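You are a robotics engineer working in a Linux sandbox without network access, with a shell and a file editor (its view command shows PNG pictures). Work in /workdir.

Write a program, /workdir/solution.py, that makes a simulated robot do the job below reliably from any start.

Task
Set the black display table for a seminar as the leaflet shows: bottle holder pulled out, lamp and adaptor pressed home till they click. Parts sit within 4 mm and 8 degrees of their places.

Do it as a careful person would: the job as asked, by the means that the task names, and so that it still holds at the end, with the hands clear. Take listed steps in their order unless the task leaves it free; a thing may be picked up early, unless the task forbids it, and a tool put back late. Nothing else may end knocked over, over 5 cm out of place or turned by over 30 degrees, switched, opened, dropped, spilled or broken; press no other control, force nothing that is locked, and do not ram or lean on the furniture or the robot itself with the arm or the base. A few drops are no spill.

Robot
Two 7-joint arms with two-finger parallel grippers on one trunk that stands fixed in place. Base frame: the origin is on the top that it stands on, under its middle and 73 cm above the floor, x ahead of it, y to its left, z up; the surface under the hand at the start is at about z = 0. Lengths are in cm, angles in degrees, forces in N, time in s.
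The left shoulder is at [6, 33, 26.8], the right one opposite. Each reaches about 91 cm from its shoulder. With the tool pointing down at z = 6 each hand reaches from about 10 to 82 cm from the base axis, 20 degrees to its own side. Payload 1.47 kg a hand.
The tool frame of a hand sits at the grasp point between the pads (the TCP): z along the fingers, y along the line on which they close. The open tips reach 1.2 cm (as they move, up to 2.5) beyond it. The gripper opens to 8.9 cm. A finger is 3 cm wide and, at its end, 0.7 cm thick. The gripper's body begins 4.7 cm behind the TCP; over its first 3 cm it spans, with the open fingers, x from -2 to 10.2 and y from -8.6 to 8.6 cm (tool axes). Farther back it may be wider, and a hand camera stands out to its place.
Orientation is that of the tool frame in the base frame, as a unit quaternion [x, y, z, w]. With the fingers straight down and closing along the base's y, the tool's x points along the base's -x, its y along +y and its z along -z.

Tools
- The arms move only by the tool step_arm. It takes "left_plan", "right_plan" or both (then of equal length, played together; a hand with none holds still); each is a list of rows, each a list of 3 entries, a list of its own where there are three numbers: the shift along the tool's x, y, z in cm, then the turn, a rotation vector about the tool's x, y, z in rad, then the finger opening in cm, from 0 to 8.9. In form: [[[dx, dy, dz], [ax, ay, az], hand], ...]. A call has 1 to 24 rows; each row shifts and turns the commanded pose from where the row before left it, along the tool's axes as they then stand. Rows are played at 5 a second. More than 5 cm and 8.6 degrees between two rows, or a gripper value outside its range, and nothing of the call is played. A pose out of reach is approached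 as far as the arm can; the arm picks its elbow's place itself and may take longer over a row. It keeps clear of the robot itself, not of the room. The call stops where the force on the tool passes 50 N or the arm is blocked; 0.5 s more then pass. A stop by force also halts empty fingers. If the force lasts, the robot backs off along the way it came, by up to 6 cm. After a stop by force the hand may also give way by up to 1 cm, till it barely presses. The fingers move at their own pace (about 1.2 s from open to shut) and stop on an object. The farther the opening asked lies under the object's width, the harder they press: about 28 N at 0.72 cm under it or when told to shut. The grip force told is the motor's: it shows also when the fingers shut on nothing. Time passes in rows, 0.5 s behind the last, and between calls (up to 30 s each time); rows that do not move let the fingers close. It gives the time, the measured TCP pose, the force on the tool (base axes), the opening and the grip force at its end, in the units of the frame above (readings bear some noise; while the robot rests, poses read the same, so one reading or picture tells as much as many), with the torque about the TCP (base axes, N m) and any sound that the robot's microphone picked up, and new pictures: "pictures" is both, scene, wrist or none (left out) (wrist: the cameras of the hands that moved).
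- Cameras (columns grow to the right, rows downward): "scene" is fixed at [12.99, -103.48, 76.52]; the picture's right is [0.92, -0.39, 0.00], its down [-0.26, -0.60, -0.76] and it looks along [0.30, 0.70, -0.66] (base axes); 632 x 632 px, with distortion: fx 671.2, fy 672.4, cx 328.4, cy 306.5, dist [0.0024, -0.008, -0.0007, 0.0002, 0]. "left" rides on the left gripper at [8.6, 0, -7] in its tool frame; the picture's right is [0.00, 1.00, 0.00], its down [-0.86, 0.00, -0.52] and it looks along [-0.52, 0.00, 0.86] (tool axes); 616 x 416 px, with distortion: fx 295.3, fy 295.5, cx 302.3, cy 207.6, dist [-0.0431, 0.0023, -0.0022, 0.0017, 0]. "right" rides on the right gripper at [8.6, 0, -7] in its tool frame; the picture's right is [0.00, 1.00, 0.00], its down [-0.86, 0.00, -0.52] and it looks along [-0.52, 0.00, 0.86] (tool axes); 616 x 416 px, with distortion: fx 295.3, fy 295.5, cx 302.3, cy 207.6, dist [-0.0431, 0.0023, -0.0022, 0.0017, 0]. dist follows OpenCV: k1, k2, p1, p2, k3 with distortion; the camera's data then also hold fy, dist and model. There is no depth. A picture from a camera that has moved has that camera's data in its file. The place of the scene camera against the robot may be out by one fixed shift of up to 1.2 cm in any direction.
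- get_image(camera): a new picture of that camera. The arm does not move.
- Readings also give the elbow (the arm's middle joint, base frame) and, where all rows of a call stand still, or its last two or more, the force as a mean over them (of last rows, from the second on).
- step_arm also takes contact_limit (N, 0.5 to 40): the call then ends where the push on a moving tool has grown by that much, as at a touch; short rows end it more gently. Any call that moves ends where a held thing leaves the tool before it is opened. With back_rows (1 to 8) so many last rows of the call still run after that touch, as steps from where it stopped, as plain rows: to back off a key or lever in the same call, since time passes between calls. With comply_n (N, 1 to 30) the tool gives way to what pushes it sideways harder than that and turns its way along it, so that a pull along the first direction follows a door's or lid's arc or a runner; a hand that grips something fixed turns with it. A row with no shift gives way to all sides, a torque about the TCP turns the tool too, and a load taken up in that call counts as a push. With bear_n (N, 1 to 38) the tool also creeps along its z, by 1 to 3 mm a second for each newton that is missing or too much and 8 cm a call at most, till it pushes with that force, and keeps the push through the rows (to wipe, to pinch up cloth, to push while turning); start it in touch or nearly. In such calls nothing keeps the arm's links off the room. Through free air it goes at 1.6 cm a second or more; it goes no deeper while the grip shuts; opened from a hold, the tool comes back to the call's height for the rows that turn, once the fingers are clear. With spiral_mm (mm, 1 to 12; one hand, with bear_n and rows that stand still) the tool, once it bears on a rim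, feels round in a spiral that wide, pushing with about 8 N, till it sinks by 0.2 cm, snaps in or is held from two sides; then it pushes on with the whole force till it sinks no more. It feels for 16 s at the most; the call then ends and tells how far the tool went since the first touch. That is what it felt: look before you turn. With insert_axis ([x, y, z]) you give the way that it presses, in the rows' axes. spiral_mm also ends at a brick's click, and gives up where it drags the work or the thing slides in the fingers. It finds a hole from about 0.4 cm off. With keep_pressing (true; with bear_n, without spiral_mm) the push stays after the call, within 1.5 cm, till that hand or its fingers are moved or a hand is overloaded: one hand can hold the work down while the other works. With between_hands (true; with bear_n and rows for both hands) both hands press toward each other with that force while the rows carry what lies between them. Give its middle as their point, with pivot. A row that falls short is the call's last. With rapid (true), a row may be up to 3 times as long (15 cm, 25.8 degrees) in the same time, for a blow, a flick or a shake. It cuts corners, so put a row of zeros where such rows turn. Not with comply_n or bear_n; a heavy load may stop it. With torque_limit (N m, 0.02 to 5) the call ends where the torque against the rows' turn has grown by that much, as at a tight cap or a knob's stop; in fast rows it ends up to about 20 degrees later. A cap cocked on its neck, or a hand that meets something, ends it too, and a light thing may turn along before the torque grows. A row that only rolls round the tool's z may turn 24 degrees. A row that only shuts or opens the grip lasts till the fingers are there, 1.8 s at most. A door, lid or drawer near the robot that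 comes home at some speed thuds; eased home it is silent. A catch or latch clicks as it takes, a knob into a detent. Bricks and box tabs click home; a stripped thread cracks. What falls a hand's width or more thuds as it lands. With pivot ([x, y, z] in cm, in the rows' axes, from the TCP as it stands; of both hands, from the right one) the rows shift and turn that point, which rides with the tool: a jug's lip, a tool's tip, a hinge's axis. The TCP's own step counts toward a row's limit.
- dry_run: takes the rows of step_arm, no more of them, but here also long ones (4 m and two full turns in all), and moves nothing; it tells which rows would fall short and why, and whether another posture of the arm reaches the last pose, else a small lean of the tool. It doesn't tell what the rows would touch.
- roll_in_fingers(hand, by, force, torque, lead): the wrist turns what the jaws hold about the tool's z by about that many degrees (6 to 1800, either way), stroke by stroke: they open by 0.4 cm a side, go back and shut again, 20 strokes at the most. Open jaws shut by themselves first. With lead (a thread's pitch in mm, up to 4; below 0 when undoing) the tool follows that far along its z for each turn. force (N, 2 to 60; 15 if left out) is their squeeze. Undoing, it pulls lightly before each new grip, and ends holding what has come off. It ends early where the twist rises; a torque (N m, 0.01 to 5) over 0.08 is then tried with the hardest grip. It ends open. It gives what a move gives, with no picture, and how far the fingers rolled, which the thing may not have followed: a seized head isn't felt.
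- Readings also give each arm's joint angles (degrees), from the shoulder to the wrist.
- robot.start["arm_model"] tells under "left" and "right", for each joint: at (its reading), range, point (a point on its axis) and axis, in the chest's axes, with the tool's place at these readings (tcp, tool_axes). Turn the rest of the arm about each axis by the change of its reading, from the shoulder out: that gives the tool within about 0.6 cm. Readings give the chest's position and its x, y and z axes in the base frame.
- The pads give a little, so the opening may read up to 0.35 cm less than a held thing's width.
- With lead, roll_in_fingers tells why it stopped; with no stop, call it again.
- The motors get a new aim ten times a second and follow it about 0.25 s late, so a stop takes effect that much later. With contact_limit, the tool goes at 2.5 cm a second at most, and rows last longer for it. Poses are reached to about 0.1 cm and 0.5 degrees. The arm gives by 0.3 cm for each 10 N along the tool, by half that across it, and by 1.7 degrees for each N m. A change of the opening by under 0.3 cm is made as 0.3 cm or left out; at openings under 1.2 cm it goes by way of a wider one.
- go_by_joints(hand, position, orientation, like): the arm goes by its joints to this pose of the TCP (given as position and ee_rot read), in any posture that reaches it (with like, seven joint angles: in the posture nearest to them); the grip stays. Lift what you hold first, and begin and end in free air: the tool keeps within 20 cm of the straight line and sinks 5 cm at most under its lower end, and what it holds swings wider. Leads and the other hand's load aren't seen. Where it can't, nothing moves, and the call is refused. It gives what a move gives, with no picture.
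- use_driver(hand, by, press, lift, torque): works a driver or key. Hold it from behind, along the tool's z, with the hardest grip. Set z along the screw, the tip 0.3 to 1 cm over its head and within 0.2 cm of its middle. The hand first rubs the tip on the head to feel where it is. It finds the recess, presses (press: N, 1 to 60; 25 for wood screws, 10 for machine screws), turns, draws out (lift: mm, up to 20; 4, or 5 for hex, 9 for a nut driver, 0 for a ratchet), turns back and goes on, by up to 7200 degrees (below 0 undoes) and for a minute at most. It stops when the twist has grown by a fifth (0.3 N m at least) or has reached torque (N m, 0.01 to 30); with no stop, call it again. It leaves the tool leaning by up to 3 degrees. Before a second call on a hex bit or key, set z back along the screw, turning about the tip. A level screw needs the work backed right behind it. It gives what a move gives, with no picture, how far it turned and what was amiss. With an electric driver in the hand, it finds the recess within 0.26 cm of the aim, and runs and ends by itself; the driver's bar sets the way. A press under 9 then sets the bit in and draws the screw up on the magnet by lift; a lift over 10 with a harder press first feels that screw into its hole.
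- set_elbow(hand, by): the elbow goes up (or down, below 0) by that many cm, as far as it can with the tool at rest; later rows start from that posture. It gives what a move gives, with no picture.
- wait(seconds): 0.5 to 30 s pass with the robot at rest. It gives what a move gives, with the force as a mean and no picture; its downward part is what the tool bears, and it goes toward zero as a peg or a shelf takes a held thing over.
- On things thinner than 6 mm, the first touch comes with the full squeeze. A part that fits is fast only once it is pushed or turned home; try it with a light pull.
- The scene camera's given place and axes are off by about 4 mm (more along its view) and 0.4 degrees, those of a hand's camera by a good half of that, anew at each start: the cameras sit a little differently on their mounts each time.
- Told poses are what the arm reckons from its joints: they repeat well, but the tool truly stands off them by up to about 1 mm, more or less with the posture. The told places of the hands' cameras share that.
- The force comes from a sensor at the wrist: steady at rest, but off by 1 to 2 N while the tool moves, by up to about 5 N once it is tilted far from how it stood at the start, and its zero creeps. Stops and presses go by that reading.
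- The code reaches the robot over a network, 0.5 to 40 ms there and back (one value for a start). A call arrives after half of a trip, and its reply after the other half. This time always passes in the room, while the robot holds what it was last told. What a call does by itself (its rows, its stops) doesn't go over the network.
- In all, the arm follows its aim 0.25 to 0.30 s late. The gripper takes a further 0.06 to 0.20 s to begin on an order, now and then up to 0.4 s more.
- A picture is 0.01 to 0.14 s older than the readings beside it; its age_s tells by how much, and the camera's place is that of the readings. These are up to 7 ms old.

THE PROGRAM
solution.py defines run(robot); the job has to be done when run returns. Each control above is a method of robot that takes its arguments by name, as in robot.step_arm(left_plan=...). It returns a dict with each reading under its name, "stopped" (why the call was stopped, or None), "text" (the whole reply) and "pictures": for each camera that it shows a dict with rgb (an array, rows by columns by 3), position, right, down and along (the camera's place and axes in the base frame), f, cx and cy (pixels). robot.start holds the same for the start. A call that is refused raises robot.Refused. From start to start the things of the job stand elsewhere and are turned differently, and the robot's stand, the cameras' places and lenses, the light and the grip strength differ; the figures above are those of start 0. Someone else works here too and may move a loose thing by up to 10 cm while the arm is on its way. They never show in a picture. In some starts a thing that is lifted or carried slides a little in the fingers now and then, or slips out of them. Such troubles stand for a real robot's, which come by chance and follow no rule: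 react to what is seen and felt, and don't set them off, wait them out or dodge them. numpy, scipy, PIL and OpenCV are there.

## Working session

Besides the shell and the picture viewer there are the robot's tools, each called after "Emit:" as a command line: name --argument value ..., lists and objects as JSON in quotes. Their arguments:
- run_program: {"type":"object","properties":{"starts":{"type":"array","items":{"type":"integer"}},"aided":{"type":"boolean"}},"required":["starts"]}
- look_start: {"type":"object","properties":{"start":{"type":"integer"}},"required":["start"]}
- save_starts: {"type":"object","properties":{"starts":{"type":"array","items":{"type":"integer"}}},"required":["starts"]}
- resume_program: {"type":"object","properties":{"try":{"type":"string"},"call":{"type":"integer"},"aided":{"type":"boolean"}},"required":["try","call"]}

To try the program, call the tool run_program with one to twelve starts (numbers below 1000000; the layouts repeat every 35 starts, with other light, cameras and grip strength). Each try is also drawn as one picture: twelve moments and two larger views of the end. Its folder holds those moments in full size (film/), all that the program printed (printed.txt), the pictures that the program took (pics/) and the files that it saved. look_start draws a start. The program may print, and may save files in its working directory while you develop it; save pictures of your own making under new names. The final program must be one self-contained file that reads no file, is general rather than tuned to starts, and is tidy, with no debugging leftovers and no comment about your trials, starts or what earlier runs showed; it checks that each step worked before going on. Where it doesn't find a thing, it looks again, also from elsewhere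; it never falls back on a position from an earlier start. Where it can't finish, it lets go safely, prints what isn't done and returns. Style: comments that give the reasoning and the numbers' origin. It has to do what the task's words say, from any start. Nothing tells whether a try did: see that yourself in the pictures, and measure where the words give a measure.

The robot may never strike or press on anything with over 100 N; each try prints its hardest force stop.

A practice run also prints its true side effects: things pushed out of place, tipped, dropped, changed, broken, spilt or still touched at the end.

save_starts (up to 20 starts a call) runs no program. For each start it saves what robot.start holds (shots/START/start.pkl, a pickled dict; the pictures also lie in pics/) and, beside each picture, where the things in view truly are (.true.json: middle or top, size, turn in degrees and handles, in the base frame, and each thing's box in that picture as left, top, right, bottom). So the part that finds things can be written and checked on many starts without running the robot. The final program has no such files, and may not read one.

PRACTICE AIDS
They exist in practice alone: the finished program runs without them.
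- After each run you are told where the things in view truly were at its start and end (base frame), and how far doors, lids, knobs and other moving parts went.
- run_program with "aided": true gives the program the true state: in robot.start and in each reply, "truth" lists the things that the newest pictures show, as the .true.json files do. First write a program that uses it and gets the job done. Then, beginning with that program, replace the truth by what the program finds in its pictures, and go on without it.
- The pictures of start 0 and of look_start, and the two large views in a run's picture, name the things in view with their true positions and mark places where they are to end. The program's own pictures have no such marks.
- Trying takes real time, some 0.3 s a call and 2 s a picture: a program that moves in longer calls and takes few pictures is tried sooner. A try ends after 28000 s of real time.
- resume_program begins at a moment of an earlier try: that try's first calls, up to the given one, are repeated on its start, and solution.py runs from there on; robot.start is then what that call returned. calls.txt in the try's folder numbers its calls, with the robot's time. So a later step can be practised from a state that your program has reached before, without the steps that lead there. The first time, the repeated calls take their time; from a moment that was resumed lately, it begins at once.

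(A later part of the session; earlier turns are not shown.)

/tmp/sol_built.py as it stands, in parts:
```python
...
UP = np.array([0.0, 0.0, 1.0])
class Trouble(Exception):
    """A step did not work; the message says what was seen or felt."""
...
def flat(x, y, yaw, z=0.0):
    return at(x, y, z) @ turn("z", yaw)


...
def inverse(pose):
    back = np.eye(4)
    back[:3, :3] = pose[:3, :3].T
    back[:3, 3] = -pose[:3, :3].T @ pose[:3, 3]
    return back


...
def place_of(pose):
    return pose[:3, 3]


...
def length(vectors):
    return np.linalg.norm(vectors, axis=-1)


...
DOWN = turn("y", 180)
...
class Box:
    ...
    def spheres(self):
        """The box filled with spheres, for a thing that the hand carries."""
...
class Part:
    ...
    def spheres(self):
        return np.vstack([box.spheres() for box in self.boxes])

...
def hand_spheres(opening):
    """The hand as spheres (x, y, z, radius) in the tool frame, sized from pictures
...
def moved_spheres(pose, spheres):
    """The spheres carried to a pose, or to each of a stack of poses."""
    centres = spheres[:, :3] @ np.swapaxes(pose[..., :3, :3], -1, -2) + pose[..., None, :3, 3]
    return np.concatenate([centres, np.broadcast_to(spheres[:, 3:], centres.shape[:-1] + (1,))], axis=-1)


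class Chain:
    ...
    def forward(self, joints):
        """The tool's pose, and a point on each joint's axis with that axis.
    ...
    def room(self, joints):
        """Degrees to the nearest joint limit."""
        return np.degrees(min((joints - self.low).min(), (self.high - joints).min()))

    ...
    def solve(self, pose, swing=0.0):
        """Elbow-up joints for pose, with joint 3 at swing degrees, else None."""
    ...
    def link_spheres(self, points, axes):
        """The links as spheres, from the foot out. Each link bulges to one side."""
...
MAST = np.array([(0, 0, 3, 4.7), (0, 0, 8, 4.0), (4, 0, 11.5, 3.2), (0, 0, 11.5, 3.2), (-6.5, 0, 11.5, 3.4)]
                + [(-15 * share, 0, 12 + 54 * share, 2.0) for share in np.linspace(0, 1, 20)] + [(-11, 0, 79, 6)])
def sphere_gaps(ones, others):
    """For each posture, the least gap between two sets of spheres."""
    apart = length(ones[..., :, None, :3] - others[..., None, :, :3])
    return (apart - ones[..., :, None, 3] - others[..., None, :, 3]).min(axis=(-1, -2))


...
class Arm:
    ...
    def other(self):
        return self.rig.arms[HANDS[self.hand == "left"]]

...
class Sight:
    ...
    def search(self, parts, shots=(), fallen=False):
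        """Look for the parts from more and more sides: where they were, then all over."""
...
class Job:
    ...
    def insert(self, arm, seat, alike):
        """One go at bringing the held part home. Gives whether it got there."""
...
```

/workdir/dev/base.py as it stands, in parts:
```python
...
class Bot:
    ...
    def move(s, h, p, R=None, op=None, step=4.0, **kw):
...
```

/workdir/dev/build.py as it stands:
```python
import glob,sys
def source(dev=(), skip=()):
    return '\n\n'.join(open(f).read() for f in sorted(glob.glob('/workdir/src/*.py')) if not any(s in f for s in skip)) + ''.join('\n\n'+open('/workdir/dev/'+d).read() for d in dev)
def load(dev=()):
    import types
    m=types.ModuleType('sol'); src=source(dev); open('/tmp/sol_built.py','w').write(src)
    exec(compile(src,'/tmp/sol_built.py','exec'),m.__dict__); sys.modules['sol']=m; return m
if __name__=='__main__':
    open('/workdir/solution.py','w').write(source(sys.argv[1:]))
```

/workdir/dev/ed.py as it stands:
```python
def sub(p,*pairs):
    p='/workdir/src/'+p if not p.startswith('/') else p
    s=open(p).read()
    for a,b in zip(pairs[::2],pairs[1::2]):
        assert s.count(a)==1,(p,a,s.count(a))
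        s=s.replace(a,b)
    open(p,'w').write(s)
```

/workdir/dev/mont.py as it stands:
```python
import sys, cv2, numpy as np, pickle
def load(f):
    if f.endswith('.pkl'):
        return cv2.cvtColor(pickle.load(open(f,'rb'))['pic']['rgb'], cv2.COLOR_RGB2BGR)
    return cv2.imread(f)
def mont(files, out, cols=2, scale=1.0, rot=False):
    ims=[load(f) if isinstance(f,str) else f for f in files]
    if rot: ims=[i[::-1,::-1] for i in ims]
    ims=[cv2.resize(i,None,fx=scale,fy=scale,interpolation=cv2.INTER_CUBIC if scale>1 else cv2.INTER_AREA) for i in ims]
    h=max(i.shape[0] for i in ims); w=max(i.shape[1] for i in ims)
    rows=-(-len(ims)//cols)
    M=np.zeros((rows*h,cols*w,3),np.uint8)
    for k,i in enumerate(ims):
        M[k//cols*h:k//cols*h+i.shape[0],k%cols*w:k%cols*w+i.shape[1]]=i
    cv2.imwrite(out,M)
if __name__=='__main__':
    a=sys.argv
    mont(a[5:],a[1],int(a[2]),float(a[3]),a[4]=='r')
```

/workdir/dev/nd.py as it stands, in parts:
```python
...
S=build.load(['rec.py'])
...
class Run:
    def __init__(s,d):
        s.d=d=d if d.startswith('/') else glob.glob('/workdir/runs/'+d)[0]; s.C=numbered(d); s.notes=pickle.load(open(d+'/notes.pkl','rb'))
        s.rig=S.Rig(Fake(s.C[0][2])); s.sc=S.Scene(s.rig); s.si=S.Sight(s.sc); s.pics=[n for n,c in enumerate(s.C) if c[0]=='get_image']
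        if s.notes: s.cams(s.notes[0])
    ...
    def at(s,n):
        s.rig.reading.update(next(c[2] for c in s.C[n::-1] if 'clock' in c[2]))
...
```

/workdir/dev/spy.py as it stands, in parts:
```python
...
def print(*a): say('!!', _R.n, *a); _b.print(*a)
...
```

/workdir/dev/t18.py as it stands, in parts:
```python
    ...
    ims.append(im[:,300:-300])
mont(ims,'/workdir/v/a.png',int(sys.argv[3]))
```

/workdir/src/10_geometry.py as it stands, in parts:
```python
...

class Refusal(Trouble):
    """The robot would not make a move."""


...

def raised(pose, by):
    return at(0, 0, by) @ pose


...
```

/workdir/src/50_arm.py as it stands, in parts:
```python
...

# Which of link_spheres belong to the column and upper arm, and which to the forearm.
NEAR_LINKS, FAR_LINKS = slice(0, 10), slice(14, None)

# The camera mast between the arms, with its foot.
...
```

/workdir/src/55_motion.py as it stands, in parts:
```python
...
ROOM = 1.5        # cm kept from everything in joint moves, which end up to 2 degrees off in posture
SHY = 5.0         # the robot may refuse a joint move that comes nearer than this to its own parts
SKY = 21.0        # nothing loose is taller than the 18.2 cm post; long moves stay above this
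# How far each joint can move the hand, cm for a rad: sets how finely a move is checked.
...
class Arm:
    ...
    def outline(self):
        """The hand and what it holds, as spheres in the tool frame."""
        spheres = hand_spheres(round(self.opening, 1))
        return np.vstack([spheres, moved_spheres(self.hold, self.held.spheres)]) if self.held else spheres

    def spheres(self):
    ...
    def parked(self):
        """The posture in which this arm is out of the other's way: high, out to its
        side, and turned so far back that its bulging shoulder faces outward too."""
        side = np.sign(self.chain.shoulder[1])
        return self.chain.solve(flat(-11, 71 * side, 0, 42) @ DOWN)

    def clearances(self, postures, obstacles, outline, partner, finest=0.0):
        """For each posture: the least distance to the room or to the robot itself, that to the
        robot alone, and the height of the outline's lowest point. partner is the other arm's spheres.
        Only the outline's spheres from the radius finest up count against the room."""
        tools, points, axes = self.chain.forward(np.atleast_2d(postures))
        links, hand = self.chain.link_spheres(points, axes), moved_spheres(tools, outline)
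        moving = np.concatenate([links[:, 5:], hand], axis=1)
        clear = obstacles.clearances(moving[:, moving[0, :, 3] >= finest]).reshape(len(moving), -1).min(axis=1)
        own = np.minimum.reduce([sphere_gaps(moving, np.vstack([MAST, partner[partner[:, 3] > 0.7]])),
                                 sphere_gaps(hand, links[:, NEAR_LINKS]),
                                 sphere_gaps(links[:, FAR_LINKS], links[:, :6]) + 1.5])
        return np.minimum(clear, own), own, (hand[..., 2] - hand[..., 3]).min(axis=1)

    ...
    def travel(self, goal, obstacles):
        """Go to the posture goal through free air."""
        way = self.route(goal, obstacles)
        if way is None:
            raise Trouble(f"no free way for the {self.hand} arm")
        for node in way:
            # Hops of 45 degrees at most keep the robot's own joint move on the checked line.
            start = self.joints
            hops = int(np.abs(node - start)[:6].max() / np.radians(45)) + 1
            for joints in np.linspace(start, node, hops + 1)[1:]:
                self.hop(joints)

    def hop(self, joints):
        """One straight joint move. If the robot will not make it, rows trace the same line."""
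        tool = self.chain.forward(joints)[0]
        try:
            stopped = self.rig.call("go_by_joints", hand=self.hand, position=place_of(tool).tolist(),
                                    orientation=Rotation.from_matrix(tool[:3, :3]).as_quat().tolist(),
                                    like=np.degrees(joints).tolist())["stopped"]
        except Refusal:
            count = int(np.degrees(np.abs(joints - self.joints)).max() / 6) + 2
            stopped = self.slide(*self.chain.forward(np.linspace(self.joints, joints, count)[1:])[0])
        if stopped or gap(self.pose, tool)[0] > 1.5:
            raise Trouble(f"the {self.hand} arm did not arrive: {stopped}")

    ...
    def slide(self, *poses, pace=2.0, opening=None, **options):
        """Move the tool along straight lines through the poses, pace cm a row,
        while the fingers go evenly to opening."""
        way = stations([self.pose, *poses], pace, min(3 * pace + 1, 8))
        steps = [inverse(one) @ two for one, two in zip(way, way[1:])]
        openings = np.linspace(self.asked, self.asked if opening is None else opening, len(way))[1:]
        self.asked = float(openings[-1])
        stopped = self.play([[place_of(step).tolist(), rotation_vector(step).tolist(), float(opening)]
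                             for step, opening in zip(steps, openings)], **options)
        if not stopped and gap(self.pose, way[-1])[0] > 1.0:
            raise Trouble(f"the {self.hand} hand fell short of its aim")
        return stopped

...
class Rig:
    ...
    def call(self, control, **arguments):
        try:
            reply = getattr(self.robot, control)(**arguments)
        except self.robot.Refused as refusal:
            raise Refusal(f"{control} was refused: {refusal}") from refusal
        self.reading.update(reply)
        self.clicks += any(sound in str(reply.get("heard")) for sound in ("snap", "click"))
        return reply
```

```bash
cd /workdir && grep -B6 "^!! .*fell short" runs/017_start88/log.txt | head -24 | cut -c1-330; echo; grep -B6 "^!! .*fell short" runs/017_start71/log.txt | head -20 | cut -c1-330;  echo; grep -B5 "^!! .*fell short" runs/017_start8[01]/log.txt | cut -d/ -f2- | cut -c1-330
```

```text
      shift [0.0, 0.0, 0.0] 0.00/0
  314 hand 0.72/105 0.73/108 moved [0.0, 0.0, 0.0] ang 0.0 err [0.01, -0.03, -0.05] yaw 1.2 tilt 1
      shift [0.0, 0.0, 0.0] 0.00/0
   # 316 step_arm 493.0 stopped in row 4 (right hand): TOUCH
  316 insert True off [-0.03, 0.04, 0.01]
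   # 318 step_arm 495.7 right hand out of reach, approached as far as the arm can: row 5 (row 5: the arm would meet the robot's body; short by 0.6 cm and 0.0 degrees)
!! 318 Trouble: the right hand fell short of its aim
--
  plan lamp head right 2.97 width 2.6 tilt 15.0
  352 check lamp head True 0.93/138 err [0.08, 0.1, -0.0] yaw 0.0 tilt 0
   # 353 step_arm 577.8 right hand out of reach, approached as far as the arm can: row 7 (row 7: the arm would meet the robot's body; short by 0.8 cm and 0.0 degrees)
  355 check lamp head True 0.88/106 err [0.06, 0.11, -0.0] yaw 0.1 tilt 0
   # 356 step_arm 580.3 right hand out of reach, approached as far as the arm can: row 1 (row 1: the arm would meet the robot's body; short by 0.9 cm and 0.0 degrees)
   # 357 step_arm 581.6 right hand out of reach, approached as far as the arm can: row 4 (row 4: the arm would meet the robot's body; short by 0.4 cm and 0.0 degrees)
!! 357 Trouble: the right hand fell short of its aim
  378 locate lamp head 4 ([-15.6, 43.0, 1.0], 'up', [0.0, -0.0, 1.0]) err [0.08, 0.01, -0.0] yaw 0.4 tilt 0
  381 ends lamp head 179.38 179.0
== lamp head 381 643.6 cpu 131.76
  plan lamp head right 2.96 width 2.6 tilt 15.0
  395 check lamp head True 0.95/138 err [0.09, 0.1, -0.0] yaw 0.1 tilt 0
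   # 396 step_arm 671.9 right hand out of reach, approached as far as the arm can: row 6 (row 6: the arm would meet the robot's body; short by 1.0 cm and 0.0 degrees)
!! 396 Trouble: the right hand fell short of its aim
  417 locate lamp head 4 ([-15.6, 43.0, 1.0], 'up', [0.0, -0.0, 1.0]) err [0.06, 0.0, -0.0] yaw 0.2 tilt 0
  420 ends lamp head 179.25 179.0

  50 ends phone -7.37 -7.0
  50 locate adaptor rest 10 ([-5.8, -5.6, 1.2], 'up', [0.0, 0.0, 1.0]) err [0.04, 0.01, -0.05] yaw 0.3 tilt 0
== pen block 50 77.5 cpu 32.32
  plan pen block left 3.3 width 6.0 tilt 15.0
   REFUSED go_by_joints it found no way there; nothing moved
   # 53 step_arm 113.9 left hand out of reach, approached as far as the arm can: row 10 (row 10: the arm would meet the other arm; short by 1.1 cm and 3.0 degrees)
!! 53 Trouble: the left hand fell short of its aim
   REFUSED go_by_joints it found no way there; nothing moved
   # 55 step_arm 120.4 left hand out of reach, approached as far as the arm can: row 17 (row 17: the arm would meet the other arm; short by 0.9 cm and 6.0 degrees)
   REFUSED go_by_joints it found no way there; nothing moved
   # 59 step_arm 127.4 left hand out of reach, approached as far as the arm can: row 13 (row 13: the arm would meet the other arm; short by 1.3 cm and 2.0 degrees)
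!! 59 Trouble: the left hand fell short of its aim
  77 locate pen block 4 ([-10.7, 1.7, 2.2], 'up', [0.0, 0.0, 1.0]) err [0.02, -0.01, -0.0] yaw 0.5 tilt 0
== pen block 77 155.8 cpu 50.22
  plan pen block left 3.28 width 6.0 tilt 15.0
   REFUSED go_by_joints it found no way there; nothing moved
   # 87 step_arm 192.1 left hand out of reach, approached as far as the arm can: row 11 (row 11: the arm would meet the other arm; short by 0.6 cm and 0.0 degrees)
!! 87 Trouble: the left hand fell short of its aim
   REFUSED go_by_joints it found no way there; nothing moved
   # 89 step_arm 198.1 left hand out of reach, approached as far as the arm can: row 18 (row 18: the arm would meet the other arm; short by 0.8 cm and 6.0 degrees)

017_start80/log.txt-  277 check lamp head True 0.97/98 err [-0.09, 0.14, -0.0] yaw 0.1 tilt 0
017_start80/log.txt-  282 rest 0.84/73 moved [-0.15, -0.04, -0.0] ang 0.0 err [-0.35, -0.07, -0.0] yaw -0.0 tilt 0
017_start80/log.txt-  286 hand 0.71/115 0.77/107 moved [0.0, 0.0, 0.0] ang 0.0 err [-0.29, -0.08, 0.01] yaw -0.1 tilt 0
017_start80/log.txt-      shift [0.0, 0.0, 0.0] 0.00/0
017_start80/log.txt-   # 287 step_arm 472.4 left hand out of reach, approached as far as the arm can: row 2 (row 2: the arm would meet the robot's body; short by 0.3 cm and 0.0 degrees)
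017_start80/log.txt:!! 287 Trouble: the left hand fell short of its aim
--
017_start81/log.txt-  plan lamp head left 4.03 width 2.6 tilt 12.0
017_start81/log.txt-  257 check lamp head True 1.00/130 err [-0.1, -0.06, 0.0] yaw 0.2 tilt 0
017_start81/log.txt-  260 check lamp head True 1.00/130 err [-0.1, -0.05, 0.0] yaw 0.2 tilt 0
017_start81/log.txt-  265 rest 0.88/91 moved [0.0, 0.2, -0.04] ang 0.0 err [0.02, 0.02, -0.02] yaw 0.1 tilt 0
017_start81/log.txt-   # 266 step_arm 425.3 left hand out of reach, approached as far as the arm can: row 8 (row 8: the arm would meet the other arm; short by 0.9 cm and 0.0 degrees)
017_start81/log.txt:!! 266 Trouble: the left hand fell short of its aim
--
017_start81/log.txt-   REFUSED go_by_joints it found no way there; nothing moved
017_start81/log.txt-  348 check lamp head True 0.98/89 err [-0.06, -0.16, 0.04] yaw 0.1 tilt 0
017_start81/log.txt-  351 check lamp head True 0.94/78 err [-0.04, -0.22, 0.04] yaw -0.0 tilt 0
017_start81/log.txt-  356 rest 0.80/69 moved [-0.02, 0.1, 0.0] ang 0.0 err [0.16, 0.13, -0.08] yaw 0.0 tilt 0
017_start81/log.txt-   # 357 step_arm 588.7 left hand out of reach, approached as far as the arm can: row 10 (row 10: the arm would meet the other arm; short by 0.6 cm and 0.0 degrees)
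017_start81/log.txt:!! 357 Trouble: the left hand fell short of its aim
```

```bash
cd /workdir/dev && export OMP_NUM_THREADS=1 OPENBLAS_NUM_THREADS=1 && cat calls.py && cat > t19.py <<'E'
from nd import *
import re,os
def parts(R,arm):
    tool,pts,ax=arm.chain.forward(arm.joints); links=arm.chain.link_spheres(pts,ax); hand=S.moved_spheres(tool,S.hand_spheres(round(arm.opening,1)))
    ol=arm.other.chain.link_spheres(*arm.other.chain.forward(arm.other.joints)[1:])
    out=[]
    for n1,a in (('L',links[5:]),('H',hand)):
        for n2,b in (('mast',S.MAST),('oth',ol)):
            g=S.length(a[:,None,:3]-b[None,:,:3])-a[:,None,3]-b[None,:,3]; i,j=np.unravel_index(g.argmin(),g.shape); out.append((g.min(),f'{n1}{i+5*(n1=="L")}-{n2}{j}'))
    return sorted(out)[:2]
for d in sorted(glob.glob('/workdir/runs/01[2-7]_*')):
    if not os.path.exists(d+'/notes.pkl'): continue
    R=Run(d); best={}
    for n,c in enumerate(R.C):
        if c[0] not in('step_arm','go_by_joints') or not isinstance(c[2],dict): continue
        R.rig.reading.update(c[2]); hand=c[1].get('hand') or ('left' if 'left_plan' in c[1] else 'right'); arm=R.rig.arms[hand]
        p=parts(R,arm); m=re.search(r'would meet the ([a-z\' ]+); short by ([0-9.]+)',c[2]['text'])
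        if m: print(d[-12:],n,hand,m.group(1),m.group(2),[(round(float(a),1),b) for a,b in p],S.place_of(arm.pose),np.degrees(arm.joints).round())
        else:
            for a,b in p:
                k=re.sub(r'\d+','',b)
                if a<best.get(k,(99,))[0]: best[k]=(round(float(a),1),b,n)
    print('   ok',d[-12:],[v for v in best.values() if v[0]<5])
E
python3 t19.py
```

```text
import pickle,cv2,numpy as np,glob
def rundir(k):
    return sorted(glob.glob(f'/workdir/runs/{int(k):03d}_*'))[0] if str(k).isdigit() else k
def calls(k):
    out=[]
    with open(rundir(k)+'/calls.pkl','rb') as f:
        while True:
            try: out.append(pickle.load(f))
            except Exception: break
    return out
def numbered(k):
    return [c for c in calls(k) if not isinstance(c[2],str)]
def pic(c,cam=None):
    ps=c[2]['pictures']; p=dict(ps[cam or list(ps)[0]]); p['rgb']=cv2.imdecode(p['rgb'],1); return p
def bgr(c,cam=None): return pic(c,cam)['rgb'][...,::-1].copy()
   ok /015_start47 [(2.9, 'H40-oth5', 78), (4.4, 'H40-mast2', 181)]
   ok /015_start61 [(4.4, 'H33-oth9', 423)]
   ok /015_start67 []
   ok 016_start102 [(3.0, 'L18-mast2', 213), (4.0, 'H54-mast14', 178)]
   ok /016_start71 []
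   ok /016_start80 [(4.4, 'H45-mast2', 82), (3.0, 'H61-oth7', 184)]
   ok /016_start81 [(3.5, 'H32-oth7', 57)]
   ok /016_start82 [(2.4, 'H54-mast2', 323), (2.8, 'H40-oth5', 86)]
   ok /016_start88 [(1.9, 'L14-mast18', 197), (3.6, 'H32-mast13', 204), (2.8, 'L17-oth11', 197)]
   ok 017_start102 [(1.4, 'H54-oth8', 771)]
/017_start71 53 left other arm 1.1 [(2.8, 'H60-oth7'), (6.3, 'L18-oth8')] [ 19.37 -20.29  14.99] [76. 31.  0. 86. -0. 78. -7.]
/017_start71 55 left other arm 0.9 [(3.3, 'H32-oth7'), (12.9, 'L18-oth9')] [ 15.41 -19.55  29.84] [  67.   15.    8.   87.   12.   83. -101.]
/017_start71 59 left other arm 1.3 [(2.9, 'H54-oth8'), (14.8, 'L18-oth9')] [ 18.55 -21.38  31.08] [ 65.   6.  11.  99.   5.  63. -16.]
/017_start71 87 left other arm 0.6 [(3.1, 'H59-oth7'), (6.5, 'L18-oth8')] [ 19.07 -20.21  16.58] [75. 30.  2. 85. -2. 79. -2.]
/017_start71 89 left other arm 0.8 [(3.1, 'H32-oth7'), (12.9, 'L18-oth9')] [ 15.28 -19.55  29.82] [  66.   15.    9.   87.   12.   83. -101.]
/017_start71 93 left other arm 1.4 [(2.7, 'H54-oth8'), (14.7, 'L18-oth9')] [ 18.47 -21.42  31.02] [ 64.   6.  12. 100.   4.  63. -15.]
/017_start71 121 left other arm 0.7 [(2.9, 'H59-oth7'), (6.4, 'L18-oth8')] [ 18.97 -20.23  16.62] [75. 30.  2. 85. -2. 79. -2.]
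   ok /017_start71 [(4.7, 'H45-oth9', 94)]
/017_start80 287 left robot's body 0.3 [(1.8, 'H45-oth2'), (10.4, 'L18-oth5')] [  9.62 -21.07   5.4 ] [ 85.  27.   1. 111.  -0.  42.  86.]
   ok /017_start80 [(4.1, 'H32-mast2', 80), (1.6, 'H45-oth2', 284)]
/017_start81 266 left other arm 0.9 [(2.5, 'H61-oth7'), (9.1, 'L18-oth7')] [ 23.79 -26.28   8.04] [ 74.  34.   2.  96. -17.  46. -16.]
/017_start81 276 left other arm 1.3 [(2.5, 'H61-oth7'), (9.0, 'L18-oth7')] [ 23.97 -26.34   8.22] [ 74.  34.   3.  95. -17.  46. -16.]
/017_start81 357 left other arm 0.6 [(1.6, 'H61-oth8'), (7.9, 'L18-oth8')] [  5.64 -17.92  11.14] [ 60.  27.  31. 104.  -3.  64.  46.]
/017_start81 367 left other arm 0.6 [(2.1, 'H61-oth8'), (8.2, 'L18-oth8')] [  5.85 -17.97  10.37] [ 48.  32.  44. 105. -12.  63.  52.]
   ok /017_start81 [(1.3, 'H61-oth8', 346), (3.7, 'H6-mast8', 404)]
/017_start88 318 right robot's body 0.6 [(1.8, 'H32-oth3'), (7.4, 'L18-mast11')] [ 8.14 20.74  9.43] [ 89.  18.   2. 122. -30.  33. 118.]
/017_start88 353 right robot's body 0.8 [(1.7, 'H45-oth2'), (11.0, 'L18-oth5')] [ 9.45 21.19  6.33] [  81.   28.    1.  109.   19.   47. -111.]
/017_start88 356 right robot's body 0.9 [(1.7, 'H45-oth2'), (11.0, 'L18-oth5')] [ 9.47 21.19  6.34] [  81.   28.    1.  109.   19.   47. -111.]
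/017_start88 357 right robot's body 0.4 [(1.9, 'H45-oth2'), (10.8, 'L18-oth5')] [ 9.4  21.22  5.27] [  80.   29.    2.  109.   20.   46. -112.]
/017_start88 396 right robot's body 1.0 [(1.8, 'H45-oth2'), (10.7, 'L18-oth8')] [ 9.49 21.11  7.44] [  81.   27.    1.  108.   20.   49. -111.]
/017_start88 435 right robot's body 1.0 [(1.8, 'H45-oth2'), (10.4, 'L18-oth8')] [ 9.39 21.19  8.33] [  81.   26.    1.  108.   19.   50. -111.]
/017_start88 474 right robot's body 1.0 [(2.2, 'H45-oth2'), (10.2, 'L18-oth8')] [ 9.41 21.02  9.36] [  81.   24.    0.  108.   19.   51. -110.]
   ok /017_start88 [(4.2, 'H32-mast2', 201), (1.8, 'H45-oth3', 350)]
```

```bash
cd /workdir/dev && export OMP_NUM_THREADS=1 OPENBLAS_NUM_THREADS=1 && cat > t20.py <<'E'
from nd import *
R=Run('017_start71')
for arm in R.sc.arms:
    c=arm.chain; print(arm.hand,np.degrees(c.low),np.degrees(c.high)); print(np.degrees(arm.parked))
    print(c.link_spheres(*c.forward(arm.parked)[1:])[5:,:3].round(0).tolist())
E
python3 t20.py; cat ../start0/pics/000_scene.json | head -30; ls ../runs/017_start71/film
```

```text
left [-175. -116. -175.   -3. -175.  -95. -175.] [175. 118. 175. 181. 175. 178. 175.]
[-114.11   -9.38    0.     95.41    0.     93.98   65.88]
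[[6.0, 33.0, 27.0], [13.0, 36.0, 27.0], [13.0, 35.0, 34.0], [10.0, 32.0, 41.0], [7.0, 30.0, 48.0], [6.0, 33.0, 57.0], [-1.0, 31.0, 57.0], [-3.0, 35.0, 61.0], [-0.0, 42.0, 65.0], [-1.0, 49.0, 65.0], [-5.0, 52.0, 66.0], [-11.0, 56.0, 66.0], [-13.0, 62.0, 67.0], [-8.0, 64.0, 67.0]]
right [-175. -116. -175.   -3. -175.  -95. -175.] [175. 118. 175. 181. 175. 178. 175.]
[-114.1    -9.39    0.     95.42   -0.01   93.97   65.9 ]
[[6.0, -33.0, 27.0], [13.0, -36.0, 27.0], [13.0, -35.0, 34.0], [10.0, -32.0, 41.0], [7.0, -30.0, 48.0], [6.0, -33.0, 57.0], [-1.0, -31.0, 57.0], [-3.0, -35.0, 61.0], [-0.0, -42.0, 65.0], [-1.0, -49.0, 65.0], [-5.0, -52.0, 66.0], [-11.0, -56.0, 66.0], [-13.0, -62.0, 67.0], [-8.0, -64.0, 67.0]]
{"position": [12.99, -103.48, 76.52], "right": [0.9199, -0.3923, 0.0], "down": [-0.2569, -0.6025, -0.7557], "along": [0.2964, 0.6951, -0.655], "f": 671.2, "cx": 328.4, "cy": 306.5, "fy": 672.4, "dist": [0.0024, -0.008, -0.0007, 0.0002, 0], "model": "radial", "age_s": 0.077}00_0s.png
01_17s.png
02_29s.png
03_47s.png
04_65s.png
05_116s.png
06_131s.png
07_156s.png
08_192s.png
09_227s.png
10_265s.png
11_283s.png
```

View /workdir/runs/017_start71/film.png

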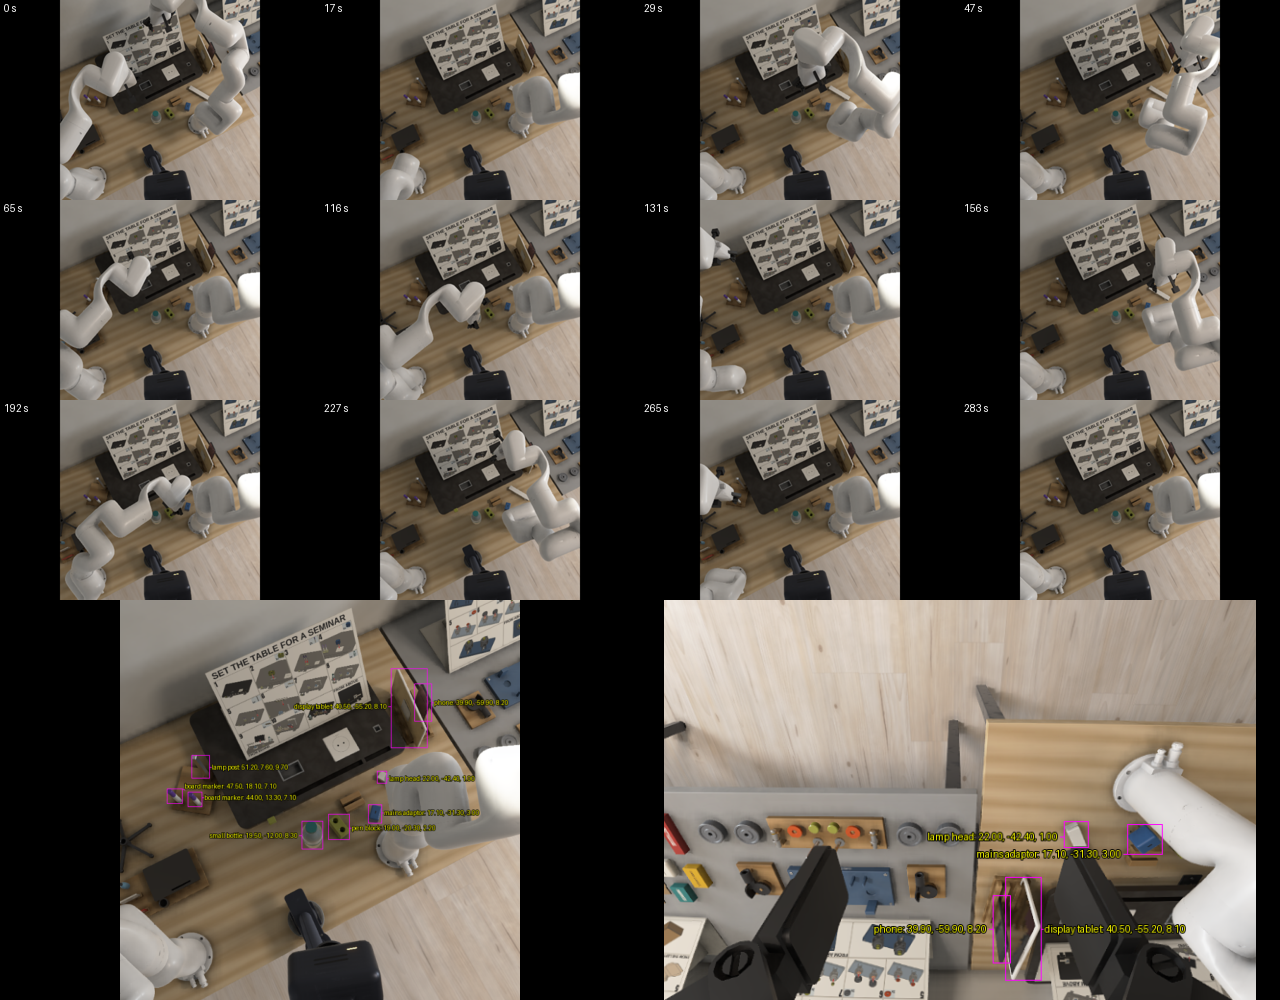

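```bash
cd /workdir && for d in runs/01[3-7]_*; do awk -v d=$(basename $d) '/^== /{part=$2 $3} / hand [0-9]/{ s=$0; gsub(/[\[\],]/,"",s); n=split(s,f," "); for(i=1;i<=n;i++){if(f[i]=="moved")m=i; if(f[i]=="err")e=i}; if ((f[m+3]^2>0.04 || f[e+3]^2>0.06 || f[e+1]^2>0.09) && cnt[d part]++<2) print d, part, s}' $d/log.txt; done | cut -c1-170
```

```text
015_start47 adaptor171   191 hand 0.93/55 moved 0.0 0.07 1.31 ang 0.2 err -0.16 -0.06 0.28 yaw 0.1 tilt 5
015_start61 adaptor138   164 hand 0.79/71 moved 0.32 -0.0 -0.45 ang 2.97 err -0.4 -0.04 0.34 yaw -0.2 tilt 0
015_start61 adaptor138   167 hand 0.79/70 moved 0.03 0.0 -0.03 ang 0.42 err -0.34 0.02 0.33 yaw 0.2 tilt 3
015_start61 pull348   365 hand 0.44/42 moved -0.04 -0.0 0.2 ang 0.06 err -0.24 -0.0 0.14 yaw 0.0 tilt 0
015_start61 bottle398   427 hand 0.37/40 moved 0.0 0.0 0.0 ang 0.0 err -0.34 0.02 0.1 yaw 0.0 tilt 0
015_start61 tablet436   462 hand 0.97/37 moved -0.01 -0.03 0.15 ang 0.1 err -0.33 0.12 0.1 yaw -0.1 tilt 6
015_start61 tablet436   465 hand 0.97/43 moved -0.03 -0.01 -0.16 ang 0.25 err -0.41 0.09 0.01 yaw -0.1 tilt 6
015_start61 phone472   492 hand 0.84/118 moved -0.08 -0.05 0.31 ang 0.42 err -0.51 -0.04 0.35 yaw -0.2 tilt 6
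015_start61 phone472   495 hand 0.76/118 moved 0.1 0.0 -0.1 ang 0.73 err -0.42 -0.09 0.19 yaw -0.1 tilt 6
016_start80 lamphead   362 hand 0.89/71 0.86/71 moved 0.0 0.0 0.0 ang 0.0 err 0.48 0.1 -0.23 yaw -0.1 tilt 0
016_start80 lamphead   365 hand 0.79/70 0.79/70 moved 0.0 0.0 0.0 ang 0.0 err 0.53 0.11 -0.24 yaw -0.6 tilt 0
016_start88 penblock   81 hand 0.34/90 0.70/105 moved 0.15 0.02 0.36 ang 1.57 err 0.06 -0.05 -0.04 yaw 0.2 tilt 2
017_start102 phone407   425 hand 0.88/136 0.88/136 moved 0.0 0.0 0.0 ang 0.0 err -0.11 -0.01 -2.36 yaw -0.3 tilt 6
017_start102 phone407   428 hand 0.89/136 0.75/120 moved 0.0 0.0 0.0 ang 0.0 err -0.08 -0.07 -2.36 yaw 0.2 tilt 6
017_start80 lamphead   290 hand 0.53/117 0.59/108 moved 0.0 0.0 0.0 ang 0.0 err -0.34 0.0 -0.0 yaw 0.2 tilt 0
017_start80 lamphead   293 hand 0.68/112 0.68/103 moved 0.0 0.0 0.0 ang 0.0 err -0.33 -0.08 0.06 yaw 0.1 tilt 0
017_start80 phone442   461 hand 0.82/104 0.93/102 moved -0.12 -0.06 0.37 ang 1.15 err -0.22 -0.06 0.33 yaw -0.2 tilt 6
017_start80 phone442   464 hand 0.60/102 0.60/104 moved 0.0 0.0 0.0 ang 0.0 err -0.21 -0.02 0.36 yaw -0.3 tilt 6
```

```bash
cd /workdir && cat dev/t17.py; sed -n '/^ *60[0-9] /,$p' runs/017_start102/log.txt | cut -c1-200 | head -30; grep -h -A12 "== lamp post" runs/017_start80/log.txt | cut -c1-200
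```

```text
from nd import *
# offline: find a fallen part in the pictures n0..n1, then plan
R=Run(sys.argv[1]); name=sys.argv[2]; n0,n1=map(int,sys.argv[3:5])
note=[x for x in R.notes if x['n']<n0][-1]; R.restore(note); sc=R.sc
for a in sc.arms: a.held=None
shots=[R.shot(n) for n in R.pics if n0<=n<=n1]; part=sc.parts[name]; part.pose=None
print([t for s in shots for t in s.truth if t['name']==NAMES[name]][-1:])
t0=time.time(); print('missing',[p.name for p in R.si.missing(shots,sc.loose)],len(shots))
F=S.fit; log=[]
def spy(*a,**k): r=F(*a,**k); log.append(r); return r
S.fit=spy
ok=R.si.locate(part,shots,True); print(ok,ok and S.place_of(part.pose),ok and part.pose[2,:3],'%.0fs'%(time.time()-t0),len(log))
for f in sorted(log,key=lambda f:-f.support)[:6]: print('   %.2f %d'%f[1:],S.place_of(f.pose),f.pose[2,:3],round(S.yaw_of(f.pose)))
if ok:
    t0=time.time(); p=sc.plan(sc.seats[name]); print('plan',p and (p.cost,p.arm.hand,p.grip.width,(part.pose@p.grip.tool)[:3,2]),'%.0fs'%(time.time()-t0))
    t0=time.time(); p=sc.detour(sc.seats[name]); print('detour',p and (p[0],S.place_of(p[1].pose)),'%.0fs'%(time.time()-t0))
  607 locate phone 4 False 
  619 locate phone 8 False 
  638 locate phone 12 False 
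  656 locate phone 16 False 
  674 locate phone 20 False 
!! 674 Trouble: the phone is not to be seen
  693 locate phone 4 ([10.3, -2.6, 7.1], 'up', [0.0, -1.0, 0.0]) err [7.23, 32.6, -1.1] yaw -7.7 tilt 0
== phone 693 1189.0 cpu 146.82
  detour phone None
!! 693 Trouble: no hand gets at the phone
  705 locate phone 4 False 
  717 locate phone 8 False 
  736 locate phone 12 False 
  754 locate phone 16 False 
  773 locate phone 20 False 
!! 773 Trouble: the phone is not to be seen
  792 locate phone 4 False 
  811 locate phone 8 False 
  829 locate phone 12 False 
  848 locate phone 16 False 
!! 848 Trouble: the phone is not to be seen
!! 854 Not done: put the phone in its place
JUDGE bloc [9.9,6.9,6.9] y90 t0; mark [9.9,8.5,11.4] y-22 t0; mark [9.8,5.1,11.4] y-14 t0; adap [10.4,-10.2,8.3] y90 t0; post [9.9,-22.3,12.7] y0 t0; head [9.8,-16.8,20.8] y-89 t3; bott [-4.2,18.5,9.5
END 1559.8 cpu 269.7
== lamp post 219 364.6 cpu 49.86
  plan lamp post left 0.0 width 1.2 tilt 0.0
  231 check lamp post True 1.00/126 err [-0.09, 0.08, 0.0] yaw -0.6 tilt 0
  234 check lamp post True 1.00/126 err [-0.08, 0.08, 0.0] yaw -0.1 tilt 0
  239 rest 1.00/85 moved [-0.05, -0.0, -0.0] ang 0.0 err [0.03, -0.05, -0.0] yaw 0.2 tilt 0
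  247 hand 0.95/120 0.95/123 moved [0.0, 0.0, 0.0] ang 0.0 err [0.02, -0.05, 0.03] yaw -0.1 tilt 0
      shift [0.02, 0.03, 0.0] 1.00/244
  250 hand 0.98/121 0.96/120 moved [0.0, 0.0, 0.0] ang 0.0 err [0.05, 0.01, -0.06] yaw -0.1 tilt 0
      shift [0.04, 0.03, 0.0] 1.00/230
   # 252 step_arm 416.4 stopped in row 15 (left hand): TOUCH
   # 259 step_arm 421.7 heard: snap
  264 insert True off [0.11, -0.06, 0.01]
  268 confirm lamp post True 1.00/268 off 0.06 0.3 err [-0.08, 0.02, 0.03] yaw -0.3 tilt 0
```

```bash
cd /workdir/dev && export OMP_NUM_THREADS=1 OPENBLAS_NUM_THREADS=1 && sed -n '/^ *58[0-9] /,/^ *607 /p' ../runs/017_start102/log.txt | cut -c1-200; python3 t17.py 017_start102 phone 596 638; cat > t21.py <<'E'
from nd import *
R=Run(sys.argv[1]); n0,n1=map(int,sys.argv[2:4])
mont([cv2.putText(cv2.resize(bgr(R.C[n]),None,fx=.7,fy=.7),str(n),(3,15),0,.5,(0,0,255),1) for n in R.pics if n0<=n<=n1],'/workdir/v/a.png',4)
E
python3 t21.py 017_start102 586 620
```

```text
  582 hand 0.93/135 0.95/136 moved [0.0, 0.0, 0.0] ang 0.0 err [-0.15, -0.04, -1.89] yaw 0.4 tilt 0
      shift [0.07, -0.11, -0.0] 1.00/55
   # 583 step_arm 948.3 stopped in row 6 (right hand): TOUCH
  585 hand 0.94/136 0.95/136 moved [0.0, 0.0, 0.0] ang 0.0 err [-0.11, -0.07, -1.89] yaw 0.4 tilt 0
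      shift [0.07, -0.05, -0.0] 1.00/46
   # 586 step_arm 950.5 stopped in row 3 (right hand): TOUCH
   # 587 step_arm 951.6 stopped in row 3 (right hand): TOUCH
  589 hand 0.93/136 0.94/136 moved [0.0, 0.0, 0.0] ang 0.0 err [-0.11, -0.03, -1.89] yaw -0.0 tilt 0
   # 590 step_arm 954.1 stopped in row 4 (right hand): TOUCH
   # 591 step_arm 968.4 the right tool went since the first touch: [0.06, 0.54, -1.83] | stopped in row 2 (right hand): it sank and bears again, or is held from two sides; the commanded pose is now th
      SPIRAL [32.98, -66.93, 16.24]
  591 insert False off [0.14, 0.3, 1.86]
   # 593 step_arm 972.6 stopped in row 7 (right hand): TOUCH
  607 locate phone 4 False 
[{'name': 'phone', 'centre': [32.8, -67.2, 8.2], 'size': [6.8, 0.8, 14.0], 'yaw': -172.0, 'tilt': 0, 'foot_top_z': [1.2, 15.2]}]
missing [] 12
False False False 13s 34
   0.99 98 [ 58.71 -56.31   5.67] [-0.09 -1.    0.  ] -90
   0.98 109 [ 55.39 -56.31   5.67] [ 0.1 -1.  -0. ] 90
   0.98 98 [ 58.32 -56.3    5.64] [ 0.08 -1.   -0.  ] 90
   0.98 110 [ 55.08 -56.31   5.68] [-0.1  -0.99  0.  ] -90
   0.88 97 [ 62.69 -56.38   6.11] [ 0.25 -0.97 -0.  ] 90
   0.87 95 [ 62.55 -56.39   6.16] [-0.26 -0.97  0.01] -90
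```

View /workdir/v/a.png

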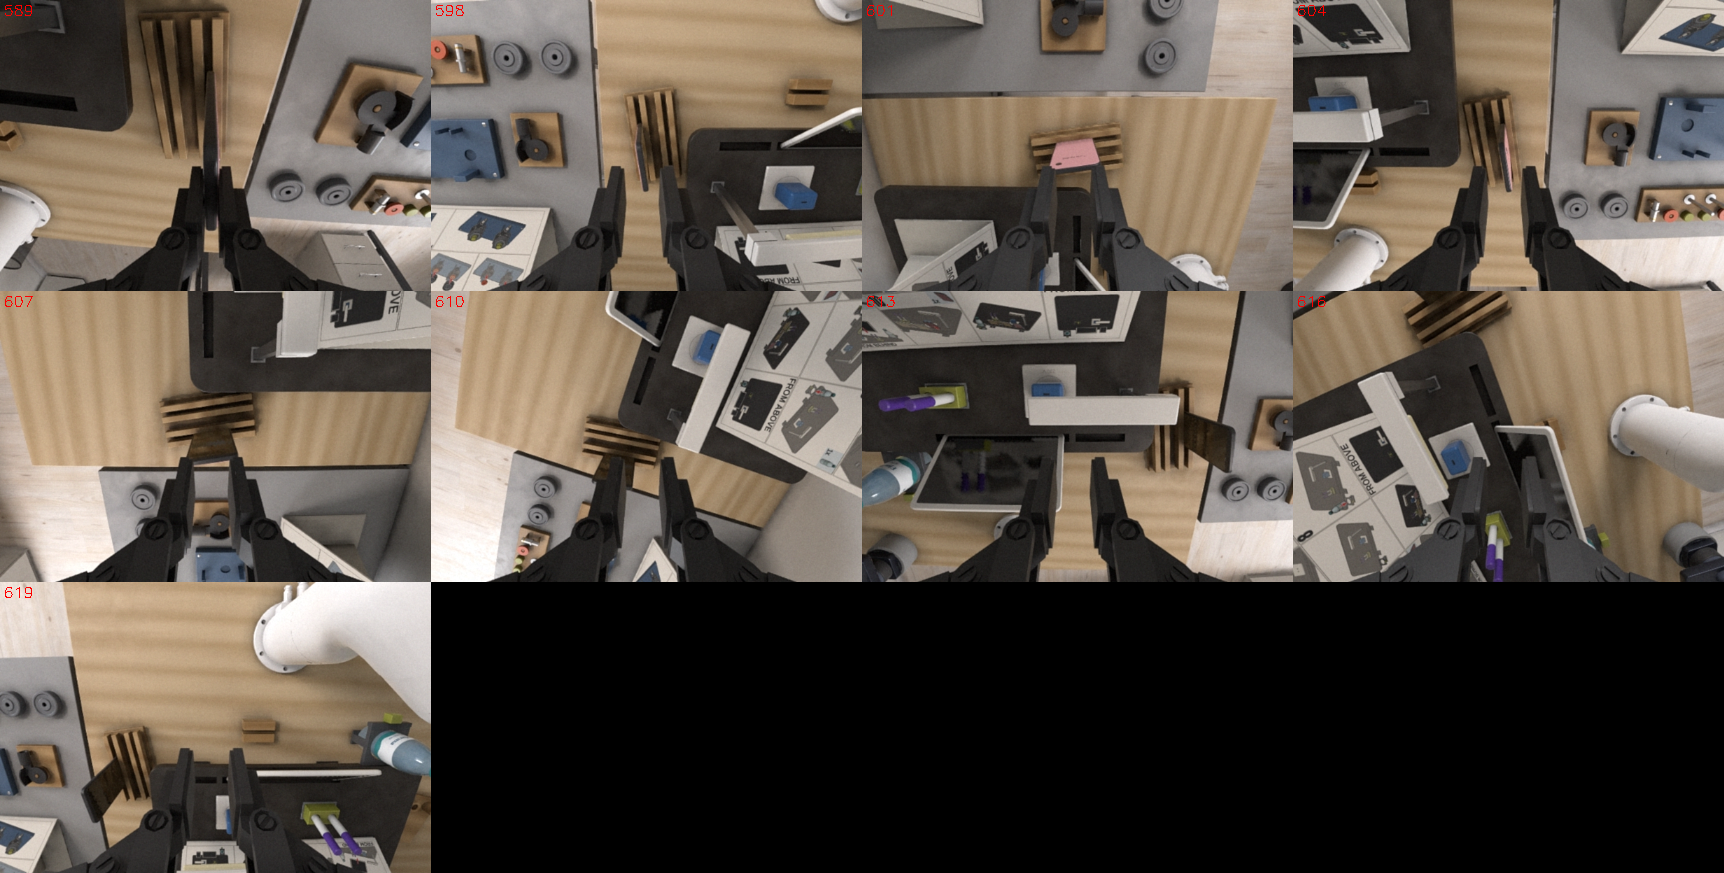

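```bash
cd /workdir && cat dev/ed.py && cat dev/build.py && cat > /tmp/e1.py <<'E'
import sys; sys.path.insert(0,'/workdir/dev')
from ed import sub
sub('10_geometry',
'''class Refusal(Trouble):
    """The robot would not make a move."""
''','''class Blocked(Trouble):
    """The robot would not make a move, or did not get to its end."""
''',
'''def raised(pose, by):
    return at(0, 0, by) @ pose
''','''def raised(pose, by, up=UP):
    return at(*by * up) @ pose
''')
sub('55_motion',
'''SHY = 5.0         # the robot may refuse a joint move that comes nearer than this to its own parts
''','''SHY = 3.0         # the robot may refuse a joint move that comes nearer than this to its guard zones
SLIDE = 2.5       # how far a part may slide down in the fingers on its way
''',
'''        return np.vstack([spheres, moved_spheres(self.hold, self.held.spheres)]) if self.held else spheres
''','''        if not self.held:
            return spheres
        slid = inverse(self.pose) @ raised(self.pose @ self.hold, -SLIDE)
        return np.vstack([spheres, *moved_spheres(np.array([self.hold, slid]), self.held.spheres)])
''',
'''        """The posture in which this arm is out of the other's way: high, out to its
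        side, and turned so far back that its bulging shoulder faces outward too."""
        side = np.sign(self.chain.shoulder[1])
        return self.chain.solve(flat(-11, 71 * side, 0, 42) @ DOWN)
''','''        """The posture in which this arm is out of the other's way: turned so far back
        that its bulging shoulder faces outward, and leaning back from the worktop."""
        return np.radians([160 * self.chain.sense * np.sign(self.chain.shoulder[1]), 12, 0, 90, 0, 78, 0])
''',
'''        """For each posture: the least distance to the room or to the robot itself, that to the
        robot alone, and the height of the outline's lowest point. partner is the other arm's spheres.
        Only the outline's spheres from the radius finest up count against the room."""
''','''        """For each posture: the least distance to the room or to the robot's guard zones, that to
        the latter alone, and the height of the outline's lowest point. partner is the other arm's
        spheres. Only the outline's spheres from the radius finest up count against the room."""
''',
'''        own = np.minimum.reduce([sphere_gaps(moving, np.vstack([MAST, partner[partner[:, 3] > 0.7]])),
                                 sphere_gaps(hand, links[:, NEAR_LINKS]),
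''','''        # The robot halts up to 2.2 cm from these spheres of its columns and mast, and up to
        # 3.3 cm from those of the other arm. A centimetre of each is left to the callers' margins.
        arm = partner[COLUMN.stop:][partner[COLUMN.stop:, 3] > 0.7]
        own = np.minimum.reduce([sphere_gaps(moving, np.vstack([MAST, partner[COLUMN]])) - 1.3,
                                 sphere_gaps(moving, arm) - 2.4, sphere_gaps(hand, links[:, NEAR_LINKS]) - 1.3,
''',
'moving = np.concatenate([links[:, 5:], hand], axis=1)','moving = np.concatenate([links[:, COLUMN.stop:], hand], axis=1)',
'''raise Trouble(f"no free way''','''raise Blocked(f"no free way''',
'except Refusal:','except Blocked:',
'''raise Trouble(f"the {self.hand} arm did not arrive''','''raise Blocked(f"the {self.hand} arm did not arrive''',
'''raise Trouble(f"the {self.hand} hand fell short''','''raise Blocked(f"the {self.hand} hand fell short''',
'raise Refusal(f"{control}','raise Blocked(f"{control}')
sub('50_arm',
'''# Which of link_spheres belong to the column and upper arm, and which to the forearm.
NEAR_LINKS, FAR_LINKS = slice(0, 10), slice(14, None)
''','''# Which of link_spheres belong to the column, to the column and upper arm, and to the forearm.
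COLUMN, NEAR_LINKS, FAR_LINKS = slice(0, 5), slice(0, 10), slice(14, None)
''')
E
python3 /tmp/e1.py; cd dev; export OMP_NUM_THREADS=1 OPENBLAS_NUM_THREADS=1; cat >> t20.py <<'E'
    print(c.forward(arm.parked)[0])
E
python3 t20.py; cat > t22.py <<'E'
from nd import *
import os
# least gap between a hand and its own near links in accepted moves
for d in sorted(glob.glob('/workdir/runs/01[5-7]_*')):
    R=Run(d); best=(99,)
    for n,c in enumerate(R.C):
        if c[0] not in('step_arm','go_by_joints') or not isinstance(c[2],dict): continue
        R.rig.reading.update(c[2]); hand=c[1].get('hand') or ('left' if 'left_plan' in c[1] else 'right'); arm=R.rig.arms[hand]
        tool,pts,ax=arm.chain.forward(arm.joints); b=arm.chain.link_spheres(pts,ax)[:10]; a=S.moved_spheres(tool,S.hand_spheres(round(arm.opening,1)))
        g=S.length(a[:,None,:3]-b[None,:,:3])-a[:,None,3]-b[None,:,3]; i,j=np.unravel_index(g.argmin(),g.shape); best=min(best,(round(float(g.min()),1),int(i),int(j),n))
    print(d[-12:],best)
E
python3 t22.py
```

```text
def sub(p,*pairs):
    p='/workdir/src/'+p if not p.startswith('/') else p
    s=open(p).read()
    for a,b in zip(pairs[::2],pairs[1::2]):
        assert s.count(a)==1,(p,a,s.count(a))
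        s=s.replace(a,b)
    open(p,'w').write(s)
import glob,sys
def source(dev=(), skip=()):
    return '\n\n'.join(open(f).read() for f in sorted(glob.glob('/workdir/src/*.py')) if not any(s in f for s in skip)) + ''.join('\n\n'+open('/workdir/dev/'+d).read() for d in dev)
def load(dev=()):
    import types
    m=types.ModuleType('sol'); src=source(dev); open('/tmp/sol_built.py','w').write(src)
    exec(compile(src,'/tmp/sol_built.py','exec'),m.__dict__); sys.modules['sol']=m; return m
if __name__=='__main__':
    open('/workdir/solution.py','w').write(source(sys.argv[1:]))
left [-175. -116. -175.   -3. -175.  -95. -175.] [175. 118. 175. 181. 175. 178. 175.]
[-114.11   -9.38    0.     95.41    0.     93.98   65.88]
[[6.0, 33.0, 27.0], [13.0, 36.0, 27.0], [13.0, 35.0, 34.0], [10.0, 32.0, 41.0], [7.0, 30.0, 48.0], [6.0, 33.0, 57.0], [-1.0, 31.0, 57.0], [-3.0, 35.0, 61.0], [-0.0, 42.0, 65.0], [-1.0, 49.0, 65.0], [-5.0, 52.0, 66.0], [-11.0, 56.0, 66.0], [-13.0, 62.0, 67.0], [-8.0, 64.0, 67.0]]
[[ -1.     0.    -0.   -11.  ]
 [  0.     1.     0.    71.  ]
 [  0.     0.    -1.    41.99]
 [  0.     0.     0.     1.  ]]
right [-175. -116. -175.   -3. -175.  -95. -175.] [175. 118. 175. 181. 175. 178. 175.]
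[-114.1    -9.39    0.     95.42   -0.01   93.97   65.9 ]
[[6.0, -33.0, 27.0], [13.0, -36.0, 27.0], [13.0, -35.0, 34.0], [10.0, -32.0, 41.0], [7.0, -30.0, 48.0], [6.0, -33.0, 57.0], [-1.0, -31.0, 57.0], [-3.0, -35.0, 61.0], [-0.0, -42.0, 65.0], [-1.0, -49.0, 65.0], [-5.0, -52.0, 66.0], [-11.0, -56.0, 66.0], [-13.0, -62.0, 67.0], [-8.0, -64.0, 67.0]]
[[ -1.    -0.    -0.   -11.  ]
 [ -0.     1.    -0.   -71.  ]
 [  0.    -0.    -1.    41.99]
 [  0.     0.     0.     1.  ]]
/015_start47 (6.3, 20, 5, 27)
/015_start61 (10.4, 20, 5, 47)
/015_start67 (9.4, 20, 5, 27)
016_start102 (2.1, 6, 5, 229)
/016_start71 (6.2, 20, 5, 30)
/016_start80 (2.7, 45, 5, 61)
/016_start81 (5.3, 45, 6, 68)
/016_start82 (1.5, 31, 5, 62)
/016_start88 (3.1, 32, 5, 61)
017_start102 (7.8, 20, 5, 280)
/017_start71 (6.2, 20, 5, 29)
/017_start80 (2.7, 45, 5, 62)
/017_start81 (0.7, 0, 6, 381)
/017_start88 (3.0, 32, 5, 61)Traceback (most recent call last):
  File "/tmp/e1.py", line 3, in <module>
    sub('10_geometry',
    ~~~^^^^^^^^^^^^^^^
    '''class Refusal(Trouble):
    ^^^^^^^^^^^^^^^^^^^^^^^^^^
    ...<7 lines>...
        return at(*by * up) @ pose
        ^^^^^^^^^^^^^^^^^^^^^^^^^^
    ''')
    ^^^^
  File "/workdir/dev/ed.py", line 3, in sub
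    s=open(p).read()
      ~~~~^^^
FileNotFoundError: [Errno 2] No such file or directory: '/workdir/src/10_geometry'
```

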